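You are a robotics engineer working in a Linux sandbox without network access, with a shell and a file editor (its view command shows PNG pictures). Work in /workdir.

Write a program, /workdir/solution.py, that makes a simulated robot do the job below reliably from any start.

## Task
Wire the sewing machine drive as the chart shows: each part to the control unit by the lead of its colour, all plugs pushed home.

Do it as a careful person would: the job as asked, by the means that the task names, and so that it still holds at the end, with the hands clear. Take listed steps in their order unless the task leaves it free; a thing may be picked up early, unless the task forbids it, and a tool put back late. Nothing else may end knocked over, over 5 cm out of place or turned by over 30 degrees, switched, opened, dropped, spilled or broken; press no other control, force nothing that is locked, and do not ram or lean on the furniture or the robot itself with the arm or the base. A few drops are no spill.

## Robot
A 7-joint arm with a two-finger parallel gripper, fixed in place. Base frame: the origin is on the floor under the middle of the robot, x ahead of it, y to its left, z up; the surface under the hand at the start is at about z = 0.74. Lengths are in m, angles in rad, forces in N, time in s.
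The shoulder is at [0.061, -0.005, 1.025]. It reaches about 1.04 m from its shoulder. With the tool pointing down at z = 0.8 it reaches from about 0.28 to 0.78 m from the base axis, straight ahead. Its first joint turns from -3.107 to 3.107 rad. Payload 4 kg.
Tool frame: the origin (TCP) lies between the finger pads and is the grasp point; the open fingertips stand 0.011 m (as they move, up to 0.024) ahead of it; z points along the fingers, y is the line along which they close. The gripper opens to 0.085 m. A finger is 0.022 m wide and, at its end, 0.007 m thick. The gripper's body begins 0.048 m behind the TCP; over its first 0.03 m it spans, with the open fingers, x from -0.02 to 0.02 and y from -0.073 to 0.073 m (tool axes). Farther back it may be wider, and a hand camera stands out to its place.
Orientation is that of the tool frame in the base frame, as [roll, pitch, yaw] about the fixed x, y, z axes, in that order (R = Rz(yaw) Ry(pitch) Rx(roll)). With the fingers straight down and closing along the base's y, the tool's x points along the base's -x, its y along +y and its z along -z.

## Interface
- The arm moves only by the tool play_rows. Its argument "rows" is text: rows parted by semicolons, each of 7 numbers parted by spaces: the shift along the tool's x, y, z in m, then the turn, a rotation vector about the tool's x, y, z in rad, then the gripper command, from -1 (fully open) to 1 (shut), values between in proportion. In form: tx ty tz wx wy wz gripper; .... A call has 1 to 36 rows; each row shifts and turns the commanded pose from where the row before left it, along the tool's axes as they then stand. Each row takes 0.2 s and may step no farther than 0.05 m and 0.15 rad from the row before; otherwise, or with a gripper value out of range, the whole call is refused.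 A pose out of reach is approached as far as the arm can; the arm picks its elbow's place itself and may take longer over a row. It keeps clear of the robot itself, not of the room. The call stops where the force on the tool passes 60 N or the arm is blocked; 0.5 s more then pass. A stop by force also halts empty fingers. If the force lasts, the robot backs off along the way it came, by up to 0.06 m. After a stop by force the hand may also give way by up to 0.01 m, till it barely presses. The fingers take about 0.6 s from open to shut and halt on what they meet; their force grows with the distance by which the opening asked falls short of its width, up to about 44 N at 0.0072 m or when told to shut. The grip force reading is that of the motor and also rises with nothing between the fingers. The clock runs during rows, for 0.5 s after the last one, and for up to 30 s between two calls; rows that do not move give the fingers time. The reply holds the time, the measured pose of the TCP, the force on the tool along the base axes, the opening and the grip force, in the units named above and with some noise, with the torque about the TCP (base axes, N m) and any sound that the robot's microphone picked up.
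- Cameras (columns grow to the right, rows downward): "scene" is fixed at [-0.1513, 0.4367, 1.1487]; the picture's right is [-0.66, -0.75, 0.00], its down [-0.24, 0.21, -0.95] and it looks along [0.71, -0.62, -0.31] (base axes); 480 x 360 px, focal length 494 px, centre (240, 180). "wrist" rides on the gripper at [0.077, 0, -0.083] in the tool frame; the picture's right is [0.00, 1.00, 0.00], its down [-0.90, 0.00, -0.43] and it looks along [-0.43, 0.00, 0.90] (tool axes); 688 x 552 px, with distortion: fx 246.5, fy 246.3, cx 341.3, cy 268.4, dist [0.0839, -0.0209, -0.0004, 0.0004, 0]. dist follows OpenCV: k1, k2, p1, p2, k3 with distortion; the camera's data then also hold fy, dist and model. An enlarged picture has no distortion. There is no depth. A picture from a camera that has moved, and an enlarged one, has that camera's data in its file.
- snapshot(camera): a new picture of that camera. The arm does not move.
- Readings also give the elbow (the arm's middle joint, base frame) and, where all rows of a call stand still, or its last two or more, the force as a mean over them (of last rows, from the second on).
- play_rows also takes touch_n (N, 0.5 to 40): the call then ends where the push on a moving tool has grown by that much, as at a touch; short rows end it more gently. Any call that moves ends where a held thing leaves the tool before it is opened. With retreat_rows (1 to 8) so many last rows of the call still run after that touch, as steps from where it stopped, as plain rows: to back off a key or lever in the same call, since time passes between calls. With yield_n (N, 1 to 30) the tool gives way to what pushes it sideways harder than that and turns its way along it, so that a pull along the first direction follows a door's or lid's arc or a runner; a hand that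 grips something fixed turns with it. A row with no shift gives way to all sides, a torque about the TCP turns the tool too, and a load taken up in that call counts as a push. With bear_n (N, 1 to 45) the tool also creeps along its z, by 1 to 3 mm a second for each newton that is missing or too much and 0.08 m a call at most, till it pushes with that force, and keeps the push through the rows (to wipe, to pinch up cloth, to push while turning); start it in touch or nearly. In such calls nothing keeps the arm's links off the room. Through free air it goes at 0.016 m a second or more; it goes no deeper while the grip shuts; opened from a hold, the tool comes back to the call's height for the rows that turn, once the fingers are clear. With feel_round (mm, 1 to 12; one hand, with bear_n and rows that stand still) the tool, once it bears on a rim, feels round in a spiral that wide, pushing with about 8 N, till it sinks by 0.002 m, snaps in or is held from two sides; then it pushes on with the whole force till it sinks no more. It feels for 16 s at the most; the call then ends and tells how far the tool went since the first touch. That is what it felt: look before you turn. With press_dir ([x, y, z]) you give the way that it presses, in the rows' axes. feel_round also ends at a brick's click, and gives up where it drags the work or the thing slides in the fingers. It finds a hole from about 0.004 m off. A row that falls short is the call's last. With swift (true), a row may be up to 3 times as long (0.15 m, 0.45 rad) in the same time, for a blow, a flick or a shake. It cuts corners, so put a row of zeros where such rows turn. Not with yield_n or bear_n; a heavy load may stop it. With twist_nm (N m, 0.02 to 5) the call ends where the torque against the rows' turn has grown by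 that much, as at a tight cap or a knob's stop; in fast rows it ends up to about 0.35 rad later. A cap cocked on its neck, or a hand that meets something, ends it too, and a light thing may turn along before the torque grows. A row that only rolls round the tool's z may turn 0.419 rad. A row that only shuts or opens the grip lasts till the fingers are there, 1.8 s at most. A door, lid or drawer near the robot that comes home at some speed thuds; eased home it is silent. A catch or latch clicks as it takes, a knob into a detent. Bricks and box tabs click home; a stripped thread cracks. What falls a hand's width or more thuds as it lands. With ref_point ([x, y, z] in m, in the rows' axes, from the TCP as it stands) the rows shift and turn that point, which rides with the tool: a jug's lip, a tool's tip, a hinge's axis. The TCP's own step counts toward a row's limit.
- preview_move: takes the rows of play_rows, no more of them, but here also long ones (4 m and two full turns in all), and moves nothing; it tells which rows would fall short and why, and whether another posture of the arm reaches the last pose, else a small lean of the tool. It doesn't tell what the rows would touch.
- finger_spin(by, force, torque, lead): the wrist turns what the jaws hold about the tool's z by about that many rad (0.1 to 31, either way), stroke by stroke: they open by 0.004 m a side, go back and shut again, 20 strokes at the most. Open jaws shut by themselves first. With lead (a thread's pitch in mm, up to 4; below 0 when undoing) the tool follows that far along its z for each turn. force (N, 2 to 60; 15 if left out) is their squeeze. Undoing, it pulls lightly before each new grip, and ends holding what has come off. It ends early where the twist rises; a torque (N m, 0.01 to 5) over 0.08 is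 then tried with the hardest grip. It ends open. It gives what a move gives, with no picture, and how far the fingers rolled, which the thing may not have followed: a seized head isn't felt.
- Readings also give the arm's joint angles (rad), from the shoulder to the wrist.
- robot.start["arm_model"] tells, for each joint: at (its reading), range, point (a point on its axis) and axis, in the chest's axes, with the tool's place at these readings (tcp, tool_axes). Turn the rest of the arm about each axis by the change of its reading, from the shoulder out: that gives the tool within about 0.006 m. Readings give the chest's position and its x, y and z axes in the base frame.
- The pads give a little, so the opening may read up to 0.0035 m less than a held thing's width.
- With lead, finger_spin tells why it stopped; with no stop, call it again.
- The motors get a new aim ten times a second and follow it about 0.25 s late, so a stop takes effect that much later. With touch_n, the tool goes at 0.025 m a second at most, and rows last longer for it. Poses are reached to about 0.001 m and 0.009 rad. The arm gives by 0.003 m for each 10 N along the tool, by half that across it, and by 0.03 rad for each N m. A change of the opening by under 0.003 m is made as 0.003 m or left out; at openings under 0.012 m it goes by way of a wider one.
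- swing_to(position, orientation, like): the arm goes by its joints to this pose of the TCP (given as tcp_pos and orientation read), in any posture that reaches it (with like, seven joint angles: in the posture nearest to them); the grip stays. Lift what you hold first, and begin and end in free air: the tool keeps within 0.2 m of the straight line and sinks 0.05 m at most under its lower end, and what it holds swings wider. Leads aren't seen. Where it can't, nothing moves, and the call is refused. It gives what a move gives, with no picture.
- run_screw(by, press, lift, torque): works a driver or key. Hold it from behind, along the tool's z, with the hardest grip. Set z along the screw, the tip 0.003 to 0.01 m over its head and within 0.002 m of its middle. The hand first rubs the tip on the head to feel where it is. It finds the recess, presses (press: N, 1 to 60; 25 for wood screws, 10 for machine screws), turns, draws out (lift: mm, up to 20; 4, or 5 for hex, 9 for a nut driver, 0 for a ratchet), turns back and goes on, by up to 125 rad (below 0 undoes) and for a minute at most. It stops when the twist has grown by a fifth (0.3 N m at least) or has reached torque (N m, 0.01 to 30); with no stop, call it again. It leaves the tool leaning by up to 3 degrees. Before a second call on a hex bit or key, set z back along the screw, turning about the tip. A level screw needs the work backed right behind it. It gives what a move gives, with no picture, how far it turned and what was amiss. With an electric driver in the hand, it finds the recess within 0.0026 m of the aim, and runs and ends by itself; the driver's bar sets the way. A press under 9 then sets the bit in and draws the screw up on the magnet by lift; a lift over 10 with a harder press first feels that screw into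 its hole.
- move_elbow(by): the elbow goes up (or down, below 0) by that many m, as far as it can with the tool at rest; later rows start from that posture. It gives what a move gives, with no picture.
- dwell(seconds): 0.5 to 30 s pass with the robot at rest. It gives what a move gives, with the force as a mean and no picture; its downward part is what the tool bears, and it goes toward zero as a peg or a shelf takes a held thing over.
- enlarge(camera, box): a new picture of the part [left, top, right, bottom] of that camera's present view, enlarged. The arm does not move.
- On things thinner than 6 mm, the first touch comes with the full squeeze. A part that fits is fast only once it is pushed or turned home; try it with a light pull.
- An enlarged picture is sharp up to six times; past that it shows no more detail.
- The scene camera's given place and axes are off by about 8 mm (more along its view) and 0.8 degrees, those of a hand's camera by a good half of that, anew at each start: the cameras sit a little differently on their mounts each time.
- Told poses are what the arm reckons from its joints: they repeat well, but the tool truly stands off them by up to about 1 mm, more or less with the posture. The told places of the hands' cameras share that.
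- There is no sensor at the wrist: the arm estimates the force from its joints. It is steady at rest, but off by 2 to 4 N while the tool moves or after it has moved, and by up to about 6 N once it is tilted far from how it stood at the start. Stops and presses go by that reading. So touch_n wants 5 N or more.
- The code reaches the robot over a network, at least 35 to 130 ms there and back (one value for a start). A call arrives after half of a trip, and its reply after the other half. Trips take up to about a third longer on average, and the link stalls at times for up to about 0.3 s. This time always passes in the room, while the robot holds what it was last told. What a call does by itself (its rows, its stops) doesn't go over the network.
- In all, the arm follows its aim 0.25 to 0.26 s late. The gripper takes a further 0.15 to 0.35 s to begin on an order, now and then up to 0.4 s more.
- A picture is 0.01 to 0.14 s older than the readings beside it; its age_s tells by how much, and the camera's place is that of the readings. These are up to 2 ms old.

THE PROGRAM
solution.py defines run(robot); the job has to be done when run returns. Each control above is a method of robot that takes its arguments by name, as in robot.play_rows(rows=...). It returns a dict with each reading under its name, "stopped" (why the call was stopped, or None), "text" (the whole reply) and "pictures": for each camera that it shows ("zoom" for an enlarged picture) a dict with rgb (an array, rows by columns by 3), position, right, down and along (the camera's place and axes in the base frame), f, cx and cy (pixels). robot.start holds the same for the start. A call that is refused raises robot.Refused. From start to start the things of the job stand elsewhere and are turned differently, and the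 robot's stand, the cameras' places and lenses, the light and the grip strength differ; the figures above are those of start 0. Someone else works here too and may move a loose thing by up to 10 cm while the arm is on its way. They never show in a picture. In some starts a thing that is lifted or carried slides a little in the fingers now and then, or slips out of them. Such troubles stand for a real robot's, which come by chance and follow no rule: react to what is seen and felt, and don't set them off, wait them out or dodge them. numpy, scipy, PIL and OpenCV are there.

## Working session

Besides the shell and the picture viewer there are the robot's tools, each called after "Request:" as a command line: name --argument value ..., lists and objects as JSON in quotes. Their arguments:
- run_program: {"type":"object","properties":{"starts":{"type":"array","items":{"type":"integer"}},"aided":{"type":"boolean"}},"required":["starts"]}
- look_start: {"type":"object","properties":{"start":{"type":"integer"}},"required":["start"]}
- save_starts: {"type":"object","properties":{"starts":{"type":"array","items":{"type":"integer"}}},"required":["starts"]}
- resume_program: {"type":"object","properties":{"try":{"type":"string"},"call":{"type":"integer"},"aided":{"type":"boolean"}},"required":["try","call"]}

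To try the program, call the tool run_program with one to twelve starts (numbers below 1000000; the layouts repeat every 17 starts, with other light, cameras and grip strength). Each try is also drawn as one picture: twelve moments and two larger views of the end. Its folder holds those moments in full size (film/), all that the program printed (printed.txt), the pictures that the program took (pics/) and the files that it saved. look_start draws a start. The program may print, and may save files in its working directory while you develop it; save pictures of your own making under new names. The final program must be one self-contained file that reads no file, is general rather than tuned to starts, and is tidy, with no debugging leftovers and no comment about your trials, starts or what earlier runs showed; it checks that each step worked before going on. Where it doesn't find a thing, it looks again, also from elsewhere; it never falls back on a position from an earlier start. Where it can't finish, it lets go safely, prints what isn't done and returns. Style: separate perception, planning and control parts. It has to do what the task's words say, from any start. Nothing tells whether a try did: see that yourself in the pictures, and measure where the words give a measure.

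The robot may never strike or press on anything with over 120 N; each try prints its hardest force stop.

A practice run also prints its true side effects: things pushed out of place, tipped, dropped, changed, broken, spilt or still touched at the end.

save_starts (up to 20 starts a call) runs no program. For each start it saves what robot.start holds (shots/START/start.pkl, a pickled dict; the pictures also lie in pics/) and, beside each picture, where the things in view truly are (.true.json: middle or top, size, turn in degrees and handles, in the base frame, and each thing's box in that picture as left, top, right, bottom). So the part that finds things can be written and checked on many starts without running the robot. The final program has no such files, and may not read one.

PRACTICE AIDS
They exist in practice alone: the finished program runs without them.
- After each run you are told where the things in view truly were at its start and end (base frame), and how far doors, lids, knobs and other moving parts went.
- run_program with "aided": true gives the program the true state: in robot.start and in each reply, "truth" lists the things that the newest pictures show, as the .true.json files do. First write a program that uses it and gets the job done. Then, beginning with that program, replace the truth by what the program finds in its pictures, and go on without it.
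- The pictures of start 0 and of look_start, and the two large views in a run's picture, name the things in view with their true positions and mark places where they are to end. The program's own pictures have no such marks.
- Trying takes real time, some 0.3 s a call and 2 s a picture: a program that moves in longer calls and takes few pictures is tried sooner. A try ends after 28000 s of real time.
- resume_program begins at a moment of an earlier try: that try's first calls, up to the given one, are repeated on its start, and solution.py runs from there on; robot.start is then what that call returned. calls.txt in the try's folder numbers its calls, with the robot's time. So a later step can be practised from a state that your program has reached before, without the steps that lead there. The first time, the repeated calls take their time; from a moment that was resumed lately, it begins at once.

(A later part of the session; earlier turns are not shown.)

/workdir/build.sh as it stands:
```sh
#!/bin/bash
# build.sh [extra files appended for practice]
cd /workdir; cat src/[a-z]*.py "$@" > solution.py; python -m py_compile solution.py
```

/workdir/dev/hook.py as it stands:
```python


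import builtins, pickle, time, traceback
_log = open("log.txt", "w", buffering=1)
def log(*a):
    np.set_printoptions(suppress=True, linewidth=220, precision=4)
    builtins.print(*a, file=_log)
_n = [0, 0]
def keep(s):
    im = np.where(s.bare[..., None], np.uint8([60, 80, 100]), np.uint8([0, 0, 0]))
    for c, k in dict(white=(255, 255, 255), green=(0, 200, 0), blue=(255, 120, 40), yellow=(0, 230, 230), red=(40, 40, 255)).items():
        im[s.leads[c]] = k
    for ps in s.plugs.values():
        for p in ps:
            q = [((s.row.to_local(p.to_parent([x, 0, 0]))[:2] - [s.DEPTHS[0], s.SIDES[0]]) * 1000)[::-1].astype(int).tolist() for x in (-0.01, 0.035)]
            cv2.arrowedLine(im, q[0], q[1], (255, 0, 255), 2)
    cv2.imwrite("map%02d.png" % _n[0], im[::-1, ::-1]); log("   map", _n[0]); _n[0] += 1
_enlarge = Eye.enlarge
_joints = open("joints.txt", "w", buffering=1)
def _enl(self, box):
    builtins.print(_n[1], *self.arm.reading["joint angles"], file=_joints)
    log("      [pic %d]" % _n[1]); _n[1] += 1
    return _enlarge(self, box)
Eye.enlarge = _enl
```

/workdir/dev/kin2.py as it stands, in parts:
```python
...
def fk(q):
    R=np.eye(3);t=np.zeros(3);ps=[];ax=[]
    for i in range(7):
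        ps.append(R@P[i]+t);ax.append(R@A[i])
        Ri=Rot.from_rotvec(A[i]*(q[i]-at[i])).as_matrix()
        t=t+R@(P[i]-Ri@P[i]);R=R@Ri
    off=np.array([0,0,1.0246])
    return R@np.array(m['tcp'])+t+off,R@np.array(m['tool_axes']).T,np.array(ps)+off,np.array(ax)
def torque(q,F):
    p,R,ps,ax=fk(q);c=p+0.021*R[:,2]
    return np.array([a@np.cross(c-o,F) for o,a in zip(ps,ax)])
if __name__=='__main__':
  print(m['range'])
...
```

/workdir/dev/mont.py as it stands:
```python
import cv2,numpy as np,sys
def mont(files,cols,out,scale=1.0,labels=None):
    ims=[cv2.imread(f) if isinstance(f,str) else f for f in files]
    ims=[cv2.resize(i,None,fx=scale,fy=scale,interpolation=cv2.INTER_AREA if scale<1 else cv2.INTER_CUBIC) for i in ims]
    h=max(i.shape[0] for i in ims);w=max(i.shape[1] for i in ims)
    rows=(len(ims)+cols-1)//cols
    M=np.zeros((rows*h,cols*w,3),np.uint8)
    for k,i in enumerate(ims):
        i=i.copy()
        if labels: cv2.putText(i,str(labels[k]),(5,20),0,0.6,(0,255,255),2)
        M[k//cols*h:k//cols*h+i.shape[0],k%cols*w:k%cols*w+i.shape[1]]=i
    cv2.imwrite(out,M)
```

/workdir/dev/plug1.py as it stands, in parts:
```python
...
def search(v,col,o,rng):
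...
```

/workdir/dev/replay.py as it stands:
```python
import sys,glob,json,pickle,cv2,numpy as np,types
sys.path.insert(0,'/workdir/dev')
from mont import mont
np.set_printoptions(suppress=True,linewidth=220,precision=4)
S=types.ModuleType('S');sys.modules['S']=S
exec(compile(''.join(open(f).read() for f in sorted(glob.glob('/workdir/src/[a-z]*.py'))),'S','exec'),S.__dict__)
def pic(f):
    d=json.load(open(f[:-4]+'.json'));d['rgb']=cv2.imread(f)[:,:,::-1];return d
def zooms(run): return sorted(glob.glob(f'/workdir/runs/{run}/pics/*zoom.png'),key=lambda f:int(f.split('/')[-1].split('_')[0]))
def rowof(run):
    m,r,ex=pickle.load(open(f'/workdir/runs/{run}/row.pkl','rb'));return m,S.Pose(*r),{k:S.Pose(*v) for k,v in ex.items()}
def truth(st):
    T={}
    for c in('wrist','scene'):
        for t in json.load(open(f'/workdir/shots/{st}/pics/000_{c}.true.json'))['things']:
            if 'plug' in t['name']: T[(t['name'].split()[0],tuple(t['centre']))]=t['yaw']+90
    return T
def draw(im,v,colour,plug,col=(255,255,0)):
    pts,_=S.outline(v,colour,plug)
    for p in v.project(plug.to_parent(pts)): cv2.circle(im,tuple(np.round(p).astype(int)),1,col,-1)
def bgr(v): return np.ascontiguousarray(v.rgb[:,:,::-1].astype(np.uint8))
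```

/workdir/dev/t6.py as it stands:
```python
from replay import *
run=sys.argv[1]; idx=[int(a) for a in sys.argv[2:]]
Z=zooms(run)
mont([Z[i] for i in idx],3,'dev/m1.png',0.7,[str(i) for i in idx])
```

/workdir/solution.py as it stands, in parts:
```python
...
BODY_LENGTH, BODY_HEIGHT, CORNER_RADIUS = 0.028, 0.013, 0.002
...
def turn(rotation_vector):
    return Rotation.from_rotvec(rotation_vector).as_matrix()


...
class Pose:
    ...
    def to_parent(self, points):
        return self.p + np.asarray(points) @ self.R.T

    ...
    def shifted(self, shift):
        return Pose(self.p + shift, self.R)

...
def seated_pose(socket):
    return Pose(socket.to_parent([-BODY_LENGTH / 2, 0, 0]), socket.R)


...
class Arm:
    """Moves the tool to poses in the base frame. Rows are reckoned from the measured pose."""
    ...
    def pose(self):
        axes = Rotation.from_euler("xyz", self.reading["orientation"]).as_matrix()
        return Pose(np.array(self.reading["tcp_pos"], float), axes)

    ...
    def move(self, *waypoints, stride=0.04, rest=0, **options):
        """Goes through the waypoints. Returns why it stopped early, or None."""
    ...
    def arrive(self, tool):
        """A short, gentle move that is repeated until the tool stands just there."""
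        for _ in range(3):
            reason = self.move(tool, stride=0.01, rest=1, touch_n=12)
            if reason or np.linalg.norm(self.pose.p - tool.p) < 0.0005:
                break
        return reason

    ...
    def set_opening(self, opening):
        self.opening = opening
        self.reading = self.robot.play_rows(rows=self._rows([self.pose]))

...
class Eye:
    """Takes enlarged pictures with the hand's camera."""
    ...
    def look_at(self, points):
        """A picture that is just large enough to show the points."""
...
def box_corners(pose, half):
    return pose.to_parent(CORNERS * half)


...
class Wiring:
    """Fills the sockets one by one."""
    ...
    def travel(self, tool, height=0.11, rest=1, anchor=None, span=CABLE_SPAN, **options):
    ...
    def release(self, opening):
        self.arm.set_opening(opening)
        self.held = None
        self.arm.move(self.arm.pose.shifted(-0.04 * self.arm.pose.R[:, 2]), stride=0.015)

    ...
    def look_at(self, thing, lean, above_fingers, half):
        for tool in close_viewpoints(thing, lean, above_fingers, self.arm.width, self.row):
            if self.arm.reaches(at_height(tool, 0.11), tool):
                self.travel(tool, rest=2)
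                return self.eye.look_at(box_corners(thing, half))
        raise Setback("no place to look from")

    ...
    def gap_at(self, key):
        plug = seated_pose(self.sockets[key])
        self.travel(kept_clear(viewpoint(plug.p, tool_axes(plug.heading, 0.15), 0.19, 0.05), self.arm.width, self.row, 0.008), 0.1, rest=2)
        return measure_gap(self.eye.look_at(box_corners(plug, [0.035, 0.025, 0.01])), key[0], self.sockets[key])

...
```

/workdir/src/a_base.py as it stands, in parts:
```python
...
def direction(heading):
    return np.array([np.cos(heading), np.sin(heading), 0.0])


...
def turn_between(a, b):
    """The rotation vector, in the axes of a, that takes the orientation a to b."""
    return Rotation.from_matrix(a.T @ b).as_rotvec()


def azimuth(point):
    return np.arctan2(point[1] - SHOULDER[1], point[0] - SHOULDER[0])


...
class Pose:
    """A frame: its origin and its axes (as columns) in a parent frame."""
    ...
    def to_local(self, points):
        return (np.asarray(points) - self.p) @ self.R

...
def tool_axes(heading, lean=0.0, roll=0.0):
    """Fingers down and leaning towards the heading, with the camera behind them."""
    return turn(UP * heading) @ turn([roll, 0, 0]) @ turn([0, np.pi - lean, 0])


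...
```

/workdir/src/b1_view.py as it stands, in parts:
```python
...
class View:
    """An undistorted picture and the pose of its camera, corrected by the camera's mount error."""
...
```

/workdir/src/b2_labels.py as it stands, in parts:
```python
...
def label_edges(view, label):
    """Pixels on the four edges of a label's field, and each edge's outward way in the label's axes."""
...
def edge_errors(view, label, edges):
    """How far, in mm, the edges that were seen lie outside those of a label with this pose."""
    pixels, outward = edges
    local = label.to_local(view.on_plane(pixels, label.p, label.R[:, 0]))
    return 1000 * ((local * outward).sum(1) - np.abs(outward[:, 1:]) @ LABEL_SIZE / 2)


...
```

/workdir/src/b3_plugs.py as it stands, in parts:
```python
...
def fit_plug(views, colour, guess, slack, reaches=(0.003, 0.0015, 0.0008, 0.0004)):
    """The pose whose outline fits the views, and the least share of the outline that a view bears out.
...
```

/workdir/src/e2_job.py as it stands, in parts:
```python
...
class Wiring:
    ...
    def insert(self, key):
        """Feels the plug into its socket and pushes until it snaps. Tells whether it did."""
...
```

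```bash
cd /workdir && cat > dev/kin3.py <<'EOF'
import sys;sys.path.insert(0,'dev')
from kin2 import *
from replay import S
from scipy.optimize import least_squares
def ik(tool,q0):
    def e(q):
        p,R,_,_=fk(q);return np.r_[(p-tool.p)*30,S.turn_between(R,tool.R)*10,0.02*(q-q0),0.3*(q[2]+0.89)]
    return least_squares(e,q0).x
def fmax(q,w):
    p,R,ps,ax=fk(q);t=torque(q,w)
    com=p-0.17*R[:,2];g=np.array([a@np.cross(com-o,[0,0,15.]) for o,a in zip(ps,ax)])
    return min((9.6-np.sign(t[i])*g[i])/abs(t[i]) for i in (4,5))
q0=np.array([-0.298,0.915,-0.881,1.669,-2.272,-0.712,-0.138])
for name,pl,yaw in [('y13',[0.646,0.214],45),('unit13',[0.523,0.34],45),('g13',[0.287,0.576],45),('y0',[0.56,-0.304],0),('u0',[0.56,-0.13],0),('b0',[0.56,0.055],0)]:
    print(name)
    h=np.radians(yaw);w=S.direction(h)
    for lean in (15,30,40,50):
        out=[]
        for roll in (-30,-15,0,15,30):
            R=S.tool_axes(h,np.radians(lean),np.radians(roll));tool=S.Pose(np.r_[pl,0.782]-0.027*w-0.021*R[:,2],R)
            qq=q0.copy();qq[0]=q0[0]-(S.azimuth(tool.p)-0.3)
            q=ik(tool,qq);out.append('%3.0f(q4 %.1f q6 %.1f)'%(fmax(q,w),q[3],q[5]))
        print('  ',lean,*out)
EOF
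python dev/kin3.py
```

```text
y13
   15  39(q4 1.8 q6 -1.1)  36(q4 1.7 q6 -0.8)  29(q4 1.5 q6 -0.8)  30(q4 1.3 q6 -0.9)  33(q4 1.1 q6 -1.1)
   30  38(q4 2.0 q6 -1.0)  62(q4 1.9 q6 -0.6)  34(q4 1.8 q6 -0.4)  32(q4 1.6 q6 -0.5)  40(q4 1.4 q6 -0.7)
   40  40(q4 2.2 q6 -1.0)  63(q4 2.1 q6 0.6)  99(q4 1.9 q6 -0.3)  36(q4 1.8 q6 -0.2)  55(q4 1.6 q6 -0.5)
   50  45(q4 2.2 q6 1.1)  64(q4 2.2 q6 0.7)  94(q4 2.0 q6 0.4)  38(q4 1.9 q6 0.1) 155(q4 1.8 q6 0.3)
unit13
   15  31(q4 1.8 q6 -1.2)  41(q4 1.8 q6 -0.9)  38(q4 1.8 q6 -0.7)  29(q4 1.7 q6 -0.6)  30(q4 1.6 q6 -0.7)
   30  33(q4 2.1 q6 -1.2)  41(q4 2.1 q6 -0.9)  66(q4 2.0 q6 -0.5)  50(q4 2.0 q6 -0.2)  32(q4 1.9 q6 -0.2)
   40  36(q4 2.2 q6 -1.3)  43(q4 2.2 q6 1.0)  64(q4 2.2 q6 0.6)  62(q4 2.1 q6 0.3)  33(q4 2.0 q6 0.1)
   50  41(q4 2.3 q6 1.5)  46(q4 2.4 q6 1.2)  61(q4 2.3 q6 0.9)  57(q4 2.3 q6 0.6)  43(q4 2.2 q6 0.4)
g13
   15  29(q4 1.2 q6 -1.6)  30(q4 1.4 q6 -1.3)  37(q4 1.6 q6 -0.9)  57(q4 4.5 q6 -0.6)  42(q4 4.5 q6 -0.3)
   30  30(q4 1.5 q6 -1.5)  33(q4 1.7 q6 -1.2)  41(q4 1.8 q6 -0.9)  62(q4 4.3 q6 0.6)  36(q4 4.2 q6 -0.4)
   40  33(q4 1.7 q6 -1.5)  38(q4 1.8 q6 -1.3)  49(q4 4.3 q6 1.0)  43(q4 4.2 q6 0.9)  36(q4 4.1 q6 0.8)
   50  39(q4 1.8 q6 -1.3)  49(q4 4.3 q6 1.4)  52(q4 4.2 q6 1.3)  44(q4 4.1 q6 1.2)  41(q4 4.0 q6 1.2)
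y0
   15  39(q4 2.0 q6 -1.0)  35(q4 1.8 q6 -0.7)  28(q4 1.7 q6 -0.7)  31(q4 1.4 q6 -0.9)  36(q4 1.2 q6 -1.1)
   30  39(q4 2.2 q6 -0.9)  71(q4 2.1 q6 -0.5)  30(q4 1.9 q6 0.3)  36(q4 1.7 q6 -0.5)  44(q4 1.5 q6 -0.8)
   40  41(q4 2.3 q6 -1.0)  68(q4 2.2 q6 -0.5) 150(q4 2.0 q6 0.1)  48(q4 1.8 q6 -0.3)  73(q4 1.6 q6 0.6)
   50  46(q4 2.3 q6 1.0)  73(q4 2.2 q6 0.6)  72(q4 2.1 q6 0.3)  65(q4 1.9 q6 -0.1) 110(q4 1.8 q6 0.4)
u0
   15  31(q4 2.0 q6 -1.2)  43(q4 2.0 q6 -0.8)  37(q4 2.0 q6 -0.6)  28(q4 1.8 q6 -0.6)  31(q4 1.7 q6 -0.7)
   30  33(q4 2.3 q6 -1.2)  42(q4 2.3 q6 -0.8)  74(q4 2.2 q6 -0.4)  41(q4 2.1 q6 -0.2)  37(q4 2.0 q6 -0.3)
   40  36(q4 2.5 q6 -1.4)  43(q4 2.4 q6 1.0)  68(q4 2.4 q6 0.6)  52(q4 2.2 q6 0.3)  33(q4 2.1 q6 -0.0)
   50  41(q4 2.6 q6 -1.7)  44(q4 2.5 q6 1.3)  59(q4 2.5 q6 0.9)  59(q4 2.4 q6 0.6)  41(q4 2.2 q6 0.3)
b0
   15  29(q4 1.9 q6 -1.3)  34(q4 1.9 q6 -1.0)  49(q4 2.0 q6 -0.7)  45(q4 2.0 q6 -0.4)  29(q4 2.0 q6 -0.3)
   30  33(q4 2.1 q6 -1.4)  38(q4 2.2 q6 -1.0)  52(q4 2.3 q6 -0.7)  52(q4 2.3 q6 0.4)  35(q4 2.3 q6 0.2)
   40  41(q4 2.3 q6 -1.5)  45(q4 2.4 q6 -1.3)  48(q4 2.4 q6 1.0)  42(q4 2.5 q6 0.8)  38(q4 2.4 q6 0.6)
   50  55(q4 2.4 q6 -1.8)  54(q4 2.5 q6 1.6)  50(q4 2.6 q6 1.5)  49(q4 2.6 q6 1.3)  48(q4 2.5 q6 1.1)
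```

```bash
cd /workdir && cat > dev/mkx.py <<'EOF'
# mkx.py RUN FILE : builds solution.py = sources + hook + saved sockets of RUN + FILE
import sys,pickle,subprocess,numpy as np
run,f=sys.argv[1:3]
m,r,ex=pickle.load(open(f'/workdir/runs/{run}/row.pkl','rb'))
L=lambda a:'np.array(%r)'%(np.asarray(a).tolist(),)
lens=pickle.load(open('/workdir/shots/%s/start.pkl'%(int(run.split('start')[1]) if int(run.split('start')[1])<37 else 0),'rb'))['pictures']['wrist']
s='\nMOUNT=%s\nROW=Pose(%s,%s)\nSOCKETS={%s}\n'%(L(m),L(r[0]),L(r[1]),','.join('%r:Pose(%s,%s)'%(k,L(v[0]),L(v[1])) for k,v in ex.items()))
s+='''
def setup(robot):
    arm=Arm(robot); eye=Eye(arm); eye.mount=MOUNT
    if "wrist" not in robot.start.get("pictures",{}):
        robot.start.setdefault("pictures",{})["wrist"]=dict(f=%r,cx=%r,cy=%r,rgb=np.zeros((552,688,3)))
    arm.opening = 0.0 if arm.reading["grip_force"]>15 else arm.width
    return arm,eye,Wiring(arm,eye,ROW,SOCKETS)
'''%(float(lens['f']),float(lens['cx']),float(lens['cy']))
open('/tmp/_x.py','w').write(s+' '.join('%s;'%a for a in sys.argv[3:])+'\n')
subprocess.run(['/workdir/build.sh','dev/hook.py','/tmp/_x.py',f])
EOF
cat > dev/x2.py <<'EOF'

def trace(arm, goal, socket, f0, name=""):
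    r = arm.reading
    log("  ", name, ((arm.pose.p - goal.p) @ socket.R * 1000).round(1), np.degrees(socket.R.T @ goal.R @ turn_between(goal.R, arm.pose.R)).round(1), ((arm.force - f0) @ socket.R).round(0), "w %.1f" % (arm.width * 1000), "SNAP" * arm.snaps)

def behind_pose(socket, gap, lean, roll):
    R = tool_axes(socket.heading, lean, roll)
    corner = socket.to_parent([-gap - BODY_LENGTH - 0.003, 0, 0])
    return Pose(corner - R @ [-0.011, 0, 0.0215], R)

def push2(arm, goal, socket, f0, most=46, step=0.003):
    way = socket.R[:, 0]; asked = np.zeros(6); s0 = arm.snaps; after = 0
    for _ in range(16):
        load = arm.force - f0
        side = load - way * (load @ way)
        d = np.append(step * way + SIDE * side, ROT * arm.pose.R @ turn_between(arm.pose.R, goal.R))
        asked += d
        if arm.move(Pose(arm.pose.p + d[:3], turn(d[3:]) @ arm.pose.R), rest=2):
            asked[:] = 0; trace(arm, goal, socket, f0, "stopped"); return
        trace(arm, goal, socket, f0)
        after += arm.snaps > s0
        if -(arm.force - f0) @ way > most or after > 2: break
    log("asked", asked)
    return asked

def run(robot):
    arm, eye, w = setup(robot)
    socket = SOCKETS[KEY]
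    tool = behind_pose(socket, GAP, np.radians(LEANX), np.radians(ROLL))
    arm.opening = 0.02
    w.travel(tool.shifted(-0.025 * tool.R[:, 2]), 0.1)
    log(arm.arrive(tool), arm.reading["joint angles"])
    f0 = arm.force; p0 = arm.pose
    arm.set_opening(0.0)
    trace(arm, tool, socket, f0, "shut")
    asked = push2(arm, tool, socket, f0)
    eye.look_at(box_corners(seated_pose(socket), [0.035, 0.025, 0.01]))
    if asked is not None:
        back = arm.pose.p - p0.p - asked[:3]
        arm.move(Pose(arm.pose.p + back, turn(-asked[3:]) @ arm.pose.R), stride=0.01, rest=2)
    trace(arm, tool, socket, f0, "eased")
    w.release(0.02)
    log(w.gap_at(KEY))
EOF
python dev/mkx.py 020_start4 dev/x2.py "KEY=('yellow','part')" GAP=0.005 LEANX=30 ROLL=-15 SIDE=0.0003 ROT=0.8
```

```text
(no output)
```

Request:
resume_program --try "020_start4" --call 462

```text
start 4: the program ran to its end; ended at 714 s after 19 calls; force stops 0; side effects: none; picture: runs/021_start4/film.png
truly, at the start (base frame, m): green lead middle [0.637, 0.114, 0.745]; green plug middle [0.513, 0.188, 0.747], turned 50.0 degrees; green plug middle [0.533, 0.198, 0.751], turned 65.0 degrees; blue lead middle [0.585, 0.022, 0.743]; blue plug middle [0.468, 0.102, 0.746], turned 46.0 degrees; blue plug middle [0.499, 0.135, 0.746], turned 46.0 degrees; yellow lead middle [0.327, 0.313, 0.743]; yellow plug middle [0.406, 0.196, 0.746], turned -136.0 degrees; yellow plug middle [0.44, 0.228, 0.746], turned -136.0 degrees; white lead middle [0.354, 0.441, 0.743]; white plug middle [0.46, 0.349, 0.746], turned -121.0 degrees; white plug middle [0.484, 0.389, 0.746], turned -121.0 degrees; red lead middle [0.579, 0.166, 0.743]; red plug middle [0.496, 0.28, 0.746], turned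 26.0 degrees; red plug middle [0.539, 0.297, 0.746], turned 31.0 degrees
truly, at the end (base frame, m): green lead middle [0.356, 0.473, 0.758]; green plug middle [0.322, 0.612, 0.782], turned -44.0 degrees; green plug middle [0.499, 0.435, 0.782], turned -46.0 degrees; blue lead middle [0.383, 0.359, 0.76]; blue plug middle [0.427, 0.505, 0.782], turned -45.0 degrees; blue plug middle [0.529, 0.405, 0.782], turned -45.0 degrees; yellow lead middle [0.56, 0.144, 0.752]; yellow plug middle [0.683, 0.252, 0.782], turned -45.0 degrees; yellow plug middle [0.521, 0.287, 0.746], turned -9.0 degrees; white lead middle [0.647, 0.172, 0.764]; white plug middle [0.584, 0.34, 0.78], turned -43.0 degrees; white plug middle [0.815, 0.116, 0.782], turned -47.0 degrees; red lead middle [0.596, 0.16, 0.761]; red plug middle [0.616, 0.314, 0.783], turned -44.0 degrees; red plug middle [0.752, 0.18, 0.782], turned -45.0 degrees; wiring chart middle [0.713, 0.6, 0.873], turned -40.0 degrees
```

```bash
cd /workdir && cat runs/021_start4/log.txt
```

```text
None [-0.068, 0.929, -0.686, 1.794, -1.346, -0.461, -1.031]
   shut [-0.6 -0.4 -0.2] [-0.1 -0.  -0.4] [-1.  1. -1.] w 7.5 
    [-0.6 -0.9 -0.3] [-0.1  0.   0. ] [-8.  3.  1.] w 7.5 
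    [-0.5 -1.  -0.5] [ 0.2  0.2 -0.3] [-14.   3.   2.] w 7.5 
    [-0.6 -0.9 -0.8] [ 0.   0.2 -0.2] [-18.   3.   3.] w 7.5 
    [-0.4 -0.9 -0.8] [ 0.1  0.6 -0.4] [-22.   3.   3.] w 7.5 
    [-0.4 -1.  -1.1] [-0.1  0.6 -0.2] [-29.   3.   3.] w 7.5 
    [-0.2 -1.2 -1.5] [-0.1  0.4 -0.2] [-32.   3.   2.] w 7.5 
    [-0.1 -1.2 -1.6] [-0.   0.6 -0.3] [-36.   3.   3.] w 7.5 
    [ 6.3 -0.8 -0.8] [-0.2 -0.5  0.2] [-32.  -2.   1.] w 8.1 SNAP
    [ 6.4 -0.9 -0.6] [ 0.4 -0.2  0.2] [-34.   0.   1.] w 8.1 SNAP
    [ 6.7 -0.8 -0.5] [-0.1  0.7 -0.2] [-41.   2.   4.] w 8.1 SNAP
asked [ 0.0172  0.0252  0.0055  0.0169 -0.0193  0.0207]
      [pic 0]
   eased [ 6.5 -1.  -0.7] [ 0.3 -0.1 -0. ] [-3.  2.  0.] w 8.1 SNAP
      [pic 1]
   gap 0 0.6 [-0.2  0.   0.5]
0.00019782871542390056
```

```bash
cd /workdir && python - <<'EOF'
s=open('dev/x2.py').read()
a=s.index("def run(robot):")
s=s[:a]+'''def run(robot):
  arm, eye, w = setup(robot)
  for KEY, GAP, LEANX, ROLL in JOBS:
    socket = SOCKETS[KEY]
    arm.snaps = 0
    log(KEY, w.gap_at(KEY))
    tool = behind_pose(socket, GAP, np.radians(LEANX), np.radians(ROLL))
    arm.opening = 0.02
    w.travel(tool.shifted(-0.025 * tool.R[:, 2]), 0.1)
    log(arm.arrive(tool), arm.reading["joint angles"])
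    f0 = arm.force; p0 = arm.pose
    arm.set_opening(0.0)
    trace(arm, tool, socket, f0, "shut")
    asked = push2(arm, tool, socket, f0)
    eye.look_at(box_corners(seated_pose(socket), [0.035, 0.025, 0.01]))
    if asked is not None:
        back = arm.pose.p - p0.p - asked[:3]
        arm.move(Pose(arm.pose.p + back, turn(-asked[3:]) @ arm.pose.R), stride=0.01, rest=2)
    trace(arm, tool, socket, f0, "eased")
    w.release(0.02)
    log(w.gap_at(KEY))
'''
open('dev/x2.py','w').write(s)
EOF
python dev/mkx.py 020_start4 dev/x2.py "JOBS=[(('blue','part'),0.0015,30,0),(('white','unit'),0.006,30,-10),(('red','unit'),0.0015,30,-10)]" SIDE=0.0002 ROT=0.8
```

```text
(no output)
```

Request:
resume_program --try "020_start4" --call 462

```text
start 4: the program ran to its end; ended at 781 s after 72 calls; force stops 0; side effects: none; picture: runs/022_start4/film.png
truly, at the start (base frame, m): green lead middle [0.637, 0.114, 0.745]; green plug middle [0.513, 0.188, 0.747], turned 50.0 degrees; green plug middle [0.533, 0.198, 0.751], turned 65.0 degrees; blue lead middle [0.585, 0.022, 0.743]; blue plug middle [0.468, 0.102, 0.746], turned 46.0 degrees; blue plug middle [0.499, 0.135, 0.746], turned 46.0 degrees; yellow lead middle [0.327, 0.313, 0.743]; yellow plug middle [0.406, 0.196, 0.746], turned -136.0 degrees; yellow plug middle [0.44, 0.228, 0.746], turned -136.0 degrees; white lead middle [0.354, 0.441, 0.743]; white plug middle [0.46, 0.349, 0.746], turned -121.0 degrees; white plug middle [0.484, 0.389, 0.746], turned -121.0 degrees; red lead middle [0.579, 0.166, 0.743]; red plug middle [0.496, 0.28, 0.746], turned 26.0 degrees; red plug middle [0.539, 0.297, 0.746], turned 31.0 degrees
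truly, at the end (base frame, m): green lead middle [0.356, 0.473, 0.758]; green plug middle [0.322, 0.612, 0.782], turned -44.0 degrees; green plug middle [0.499, 0.435, 0.782], turned -46.0 degrees; blue lead middle [0.384, 0.36, 0.76]; blue plug middle [0.428, 0.506, 0.782], turned -45.0 degrees; blue plug middle [0.529, 0.405, 0.782], turned -45.0 degrees; yellow lead middle [0.556, 0.142, 0.751]; yellow plug middle [0.679, 0.248, 0.781], turned -45.0 degrees; yellow plug middle [0.521, 0.286, 0.746], turned -11.0 degrees; white lead middle [0.646, 0.173, 0.761]; white plug middle [0.583, 0.339, 0.777], turned -39.0 degrees; white plug middle [0.815, 0.116, 0.782], turned -47.0 degrees; red lead middle [0.595, 0.163, 0.759]; red plug middle [0.617, 0.315, 0.782], turned -45.0 degrees; red plug middle [0.752, 0.18, 0.782], turned -45.0 degrees; wiring chart middle [0.713, 0.6, 0.873], turned -40.0 degrees
```

```bash
cd /workdir && cat runs/022_start4/log.txt | sed 's/  */ /g'; python dev/t6.py 022_start4 0 1 2 3 4 5 6 7 8
```

```text
 [pic 0]
 gap 0 0.62 [-1.6 0.1 0.2]
('blue', 'part') 0.0016295657576788393
None [0.709, 0.798, -0.454, 1.892, -1.445, -0.403, -1.752]
 shut [ 0.4 0. -0.6] [-0.2 -0.2 0.1] [0. 0. 0.] w 8.1 
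 [ 0.5 -0.1 -0.9] [-0.1 -0.1 0.1] [-5. 0. 1.] w 8.1 
 [ 0.4 0.3 -1.4] [-0.1 0.4 -0.3] [-8. 0. 4.] w 8.1 
 [ 0.5 0.2 -1.6] [-0.3 0.5 0.1] [-13. -3. 6.] w 8.1 
 [ 0.8 0.3 -1.7] [0.1 0.5 0.1] [-21. -3. 6.] w 8.1 
 [ 1.5 -0.1 -1.3] [ 0.3 0.3 -0. ] [-22. -2. 3.] w 8.1 
 [ 1.6 -0.2 -1.3] [ 0.2 0.5 -0.1] [-26. -3. 4.] w 8.1 
 [ 1.7 -0.3 -1.5] [-0.1 0.3 0.2] [-31. -2. 4.] w 8.1 
 [ 2.9 -0.4 -2.1] [-0.1 0.1 0.1] [-34. -2. 3.] w 8.1 
 [ 3.2 -0.4 -2.2] [-0.1 0.3 0.2] [-40. -2. 4.] w 8.1 
 [ 3.4 -0.1 -2.2] [-0. 0.4 -0.2] [-43. -2. 5.] w 8.1 
 [ 3.5 -0.4 -2.2] [-0.1 0.3 0.2] [-49. -2. 3.] w 8.1 
asked [ 0.0259 0.0208 0.0081 0.0338 -0.0267 -0.0052]
 [pic 1]
 eased [ 3.3 -0.4 -2.5] [-0.2 0. 0.1] [ 4. -1. 1.] w 8.1 
 [pic 2]
 gap 0 0.6 [-0.5 0.2 0.1]
0.0005301050270281761
 [pic 3]
 gap 0 0.74 [-6.4 -1. 0.4]
('white', 'unit') 0.0064399799574332275
None [0.344, 0.775, -0.36, 1.922, -1.25, -0.276, -1.527]
 shut [-0.9 -0.3 0.6] [ 0.3 -0. 0.1] [-1. -0. -0.] w 4.1 
 [-0.2 -0.5 -0.5] [ 0.1 0.4 -0.1] [-5. 0. 2.] w 4.1 
 [-0.2 -0.5 -0.9] [ 0.2 0.3 -0.1] [-10. 1. 2.] w 4.1 
 [ 0.2 -0.5 -1.5] [ 0.1 0.5 -0.3] [-15. 0. 2.] w 4.3 
 [ 1. -0.3 -3.1] [ 0.1 0.3 -0. ] [-16. 2. 1.] w 4.3 
 [ 1.7 -0.4 -3.6] [-0.2 0.1 0.1] [-21. 0. 3.] w 4.1 
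 [ 2.1 -0.5 -3.8] [-0.3 0.4 -0. ] [-26. -0. 3.] w 4.1 
 [ 2.5 -0.5 -4.3] [ 0.2 0.3 -0.1] [-29. 2. 3.] w 4.1 
 [ 2.7 -0.5 -4.9] [ 0.2 0.4 -0.1] [-35. 1. 3.] w 4.1 
 [ 2.8 -0.6 -5.7] [ 0.2 0.2 -0.3] [-38. 1. 1.] w 4.1 
 [ 3.1 -0.7 -6.6] [-0.1 0.6 -0.3] [-43. 1. 1.] w 4.1 
 [ 3.4 -0.9 -8. ] [ 0.1 0.4 -0.2] [-47. -1. 2.] w 4.1 
asked [ 0.0221 0.0245 0.0042 0.026 -0.0419 0.0186]
 [pic 4]
 eased [ 2.4 -1.3 -7.4] [ 0.2 -0. -0.2] [-4. -0. 2.] w 4.1 
 [pic 5]
 gap 0 0.32 [-4.1 -0.2 0. ]
 gap 0.005 0.86 [-10.1 -1.1 0.1]
0.010114959442550102
 [pic 6]
 gap 0 0.59 [-1.3 -0.1 0.1]
('red', 'unit') 0.0013379753426675891
None [0.187, 0.822, -0.473, 1.868, -1.356, -0.311, -1.293]
 shut [-1.1 -0.1 -0.7] [ 0. -0. 0.1] [-0. 2. 1.] w 7.2 
 [-1.1 -0.1 -0.8] [-0.1 0.2 0.1] [-8. 3. 3.] w 7.2 
 [-1. -0. -1.] [ 0.1 0.2 -0.2] [-13. 2. 4.] w 7.2 
 [-1. -0.3 -1.6] [ 0.2 0.5 -0.2] [-17. 2. 3.] w 7.2 
 [-0. -0.3 -2. ] [0.1 0.1 0. ] [-19. 1. 0.] w 7.2 
 [ 0.1 -0.6 -2.5] [ 0.1 0.4 -0.1] [-25. 3. 3.] w 7.2 
 [ 0.6 -1.1 -2.8] [-0. 0.5 -0.2] [-28. 2. 4.] w 7.2 
 [ 0.6 -1.1 -2.8] [ 0.1 0.4 -0.4] [-35. 2. 5.] w 7.2 
 [ 0.8 -1.2 -2.9] [-0.2 0.3 -0.3] [-41. 1. 5.] w 7.2 
 [ 2.2 -1.1 -3.2] [-0.1 -0. -0.2] [-42. -2. 3.] w 7.5 
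 [ 2.8 -1.5 -3.2] [0.1 0.1 0.3] [-46. 0. 3.] w 7.5 
 [ 3. -1.4 -3.2] [ 0.2 0.2 -0.2] [-50. 1. 4.] w 7.5 
asked [ 0.0209 0.0257 0.0068 0.0235 -0.0299 0.0149]
 [pic 7]
 eased [ 3. -1.3 -3.4] [ 0.2 0. -0.2] [-0. 1. 1.] w 7.5 
 [pic 8]
 gap 0 0.6 [-0.6 0. -0. ]
0.0006162291653713192
```

View /workdir/dev/m1.png

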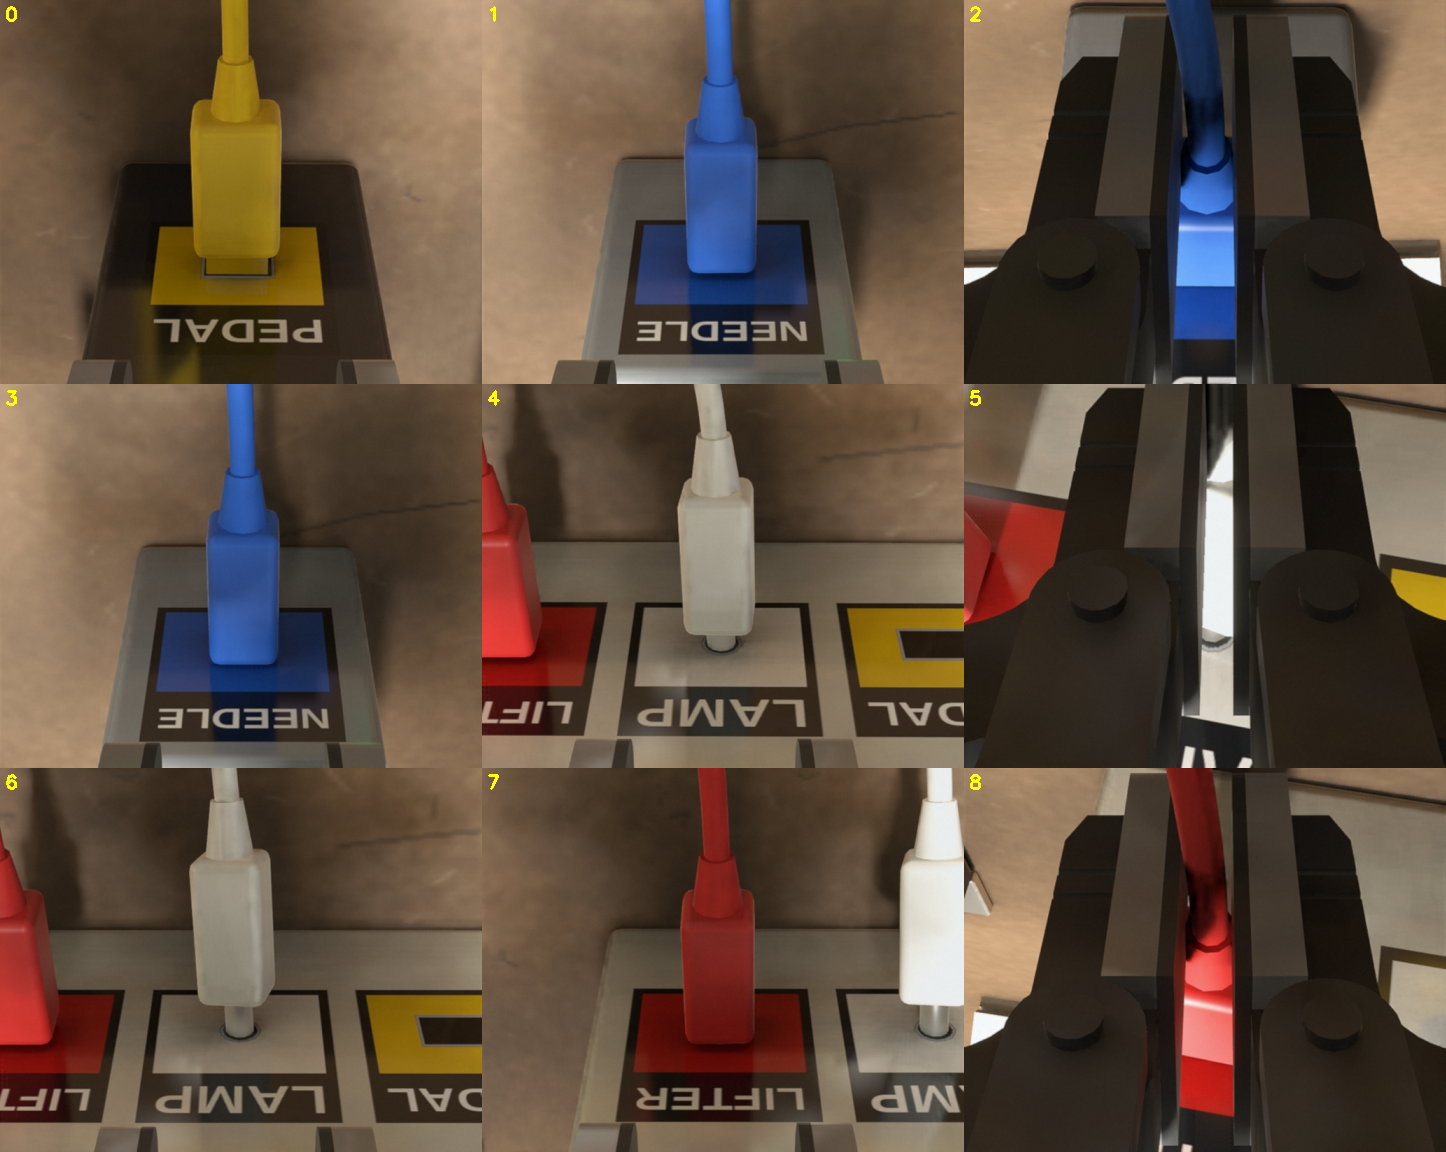

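```bash
cd /workdir && cat > dev/t12.py <<'EOF'
from replay import *
import re
from scipy.optimize import least_squares
S.log=lambda *a:None
def gaps(run):
    last=None;out=[];pend=[]
    for l in open(f'runs/{run}/log.txt'):
        m=re.search(r'\[pic (\d+)',l)
        if m: last=int(m.group(1))
        if l.startswith('   gap 0 '): pend.append(last)
        m=re.search(r"(RESULT|INSPECT) \('(\w+)', '(\w+)'",l)
        if m:
            out+=[(i,(m.group(2),m.group(3))) for i in pend];pend=[]
    return out
def refit(v,socket):
    for _ in range(2):
        e=S.label_edges(v,socket)
        f=least_squares(lambda x:S.edge_errors(v,socket.shifted(socket.R@[x[0],x[1],0]),e),[0,0],loss='cauchy',f_scale=0.1,x_scale='jac')
        socket=socket.shifted(socket.R@[*f.x,0])
    return socket,len(e[0])
if __name__=='__main__':
  for run in sys.argv[1:]:
    Z=zooms(run);m,row,so=rowof(run);res={}
    for i,key in gaps(run):
        v=S.View(pic(Z[i]),m);s2,n=refit(v,so[key]);d=so[key].to_local(s2.p)*1000
        fits=[S.fit_plug([v],key[0],S.seated_pose(s2).shifted(-o*s2.R[:,0]),[0.01,0.0004,0.0002,0.02,0.01,0.03]) for o in (0,0.005,0.01)]
        p,sup=max(fits,key=lambda f:f[1])
        res.setdefault(key,[]).append('[%d] lab %.1f gap %.1f (%.2f)'%(i,d[0],-S.seated_pose(s2).to_local(p.p)[0]*1000,sup))
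    print(run)
    for k,v in res.items(): print('  ',*k,*v)
EOF
python dev/t12.py 020_start0 020_start13 020_start4
```

```text
020_start0
   green unit [28] lab -0.0 gap 0.0 (0.72) [129] lab -0.6 gap 0.6 (0.74) [130] lab -0.3 gap 0.6 (0.71) [131] lab -0.1 gap 0.4 (0.72)
   green part [40] lab -0.3 gap -0.1 (0.57) [133] lab -0.5 gap 0.1 (0.60)
   red part [52] lab 0.0 gap -0.0 (0.59) [121] lab 0.1 gap 0.5 (0.60)
   red unit [59] lab -0.3 gap -0.0 (0.56) [123] lab -0.2 gap 1.1 (0.61) [124] lab -0.5 gap 1.0 (0.61) [125] lab -0.3 gap 1.1 (0.62)
   white unit [78] lab -0.2 gap 0.2 (0.93) [126] lab -0.0 gap 0.8 (0.95)
   white part [90] lab -0.2 gap 0.4 (0.95) [120] lab -0.5 gap 0.5 (0.94)
   blue part [97] lab -0.4 gap -0.1 (0.59) [132] lab -0.5 gap 0.2 (0.59)
   blue unit [104] lab -0.1 gap -0.1 (0.58) [128] lab -0.1 gap 0.1 (0.60)
   yellow part [111] lab -0.4 gap 4.0 (0.69) [112] lab -0.3 gap 0.7 (0.70) [122] lab -0.3 gap 0.6 (0.62)
   yellow unit [119] lab -0.3 gap 0.2 (0.72) [127] lab 0.1 gap 0.3 (0.82)
020_start13
   green unit [28] lab -0.3 gap 0.0 (0.70) [121] lab -0.1 gap 0.2 (0.70)
   green part [35] lab -0.0 gap -0.0 (0.59) [123] lab -0.1 gap 0.3 (0.60)
   white unit [47] lab -0.5 gap 0.1 (0.83) [114] lab -0.3 gap 0.9 (0.83) [115] lab -0.2 gap 1.1 (0.82) [116] lab -0.5 gap 0.7 (0.70)
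   white part [54] lab -0.3 gap 0.1 (0.85) [110] lab -0.2 gap 0.6 (0.94)
   blue unit [61] lab 0.4 gap -0.0 (0.60) [118] lab -0.0 gap 0.2 (0.60) [119] lab 0.1 gap 0.2 (0.60) [120] lab 0.0 gap 0.2 (0.60)
   blue part [68] lab -0.2 gap 0.2 (0.60) [122] lab -0.2 gap 0.2 (0.60)
   red part [75] lab -0.2 gap -0.2 (0.59) [111] lab 0.1 gap 0.1 (0.59)
   red unit [82] lab -0.5 gap 0.0 (0.59) [113] lab -0.5 gap -0.0 (0.57)
   yellow unit [89] lab -0.3 gap 7.1 (0.12) [109] lab -0.2 gap 0.1 (0.61) [117] lab -0.5 gap 0.1 (0.60)
   yellow part [101] lab -0.1 gap 5.2 (0.75) [102] lab -0.4 gap 5.4 (0.76) [112] lab -0.3 gap 5.5 (0.74)
020_start4
   green unit [34] lab -0.7 gap -0.1 (0.71) [118] lab -0.4 gap 0.1 (0.70)
   green part [41] lab -0.2 gap 0.1 (0.59) [120] lab -0.1 gap 0.2 (0.59)
   white unit [53] lab -0.4 gap 5.5 (0.88) [54] lab -0.3 gap 5.8 (0.95) [113] lab -0.0 gap 6.3 (0.97) [114] lab -0.5 gap 6.2 (0.97) [115] lab -0.5 gap 7.5 (0.91)
   white part [61] lab -0.2 gap 0.2 (0.94) [107] lab -0.7 gap 0.6 (0.94) [108] lab -0.4 gap 0.6 (0.94) [109] lab -0.3 gap 0.4 (0.93)
   blue part [68] lab -0.0 gap 1.3 (0.62) [119] lab -0.2 gap 1.4 (0.66)
   blue unit [75] lab -0.1 gap 0.1 (0.62) [117] lab -0.3 gap 0.2 (0.60)
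   red part [82] lab 0.1 gap 1.2 (0.61) [83] lab 0.3 gap 0.3 (0.56) [110] lab 0.1 gap 0.0 (0.56)
   red unit [90] lab -0.5 gap 0.8 (0.58) [112] lab -0.7 gap 1.1 (0.60)
   yellow part [97] lab -0.1 gap 5.4 (0.72) [98] lab -0.2 gap 5.5 (0.72) [111] lab 0.1 gap 5.6 (0.71)
   yellow unit [105] lab 0.1 gap 2.8 (0.66) [106] lab 0.0 gap 1.0 (0.61) [116] lab 0.1 gap 1.0 (0.67)
```

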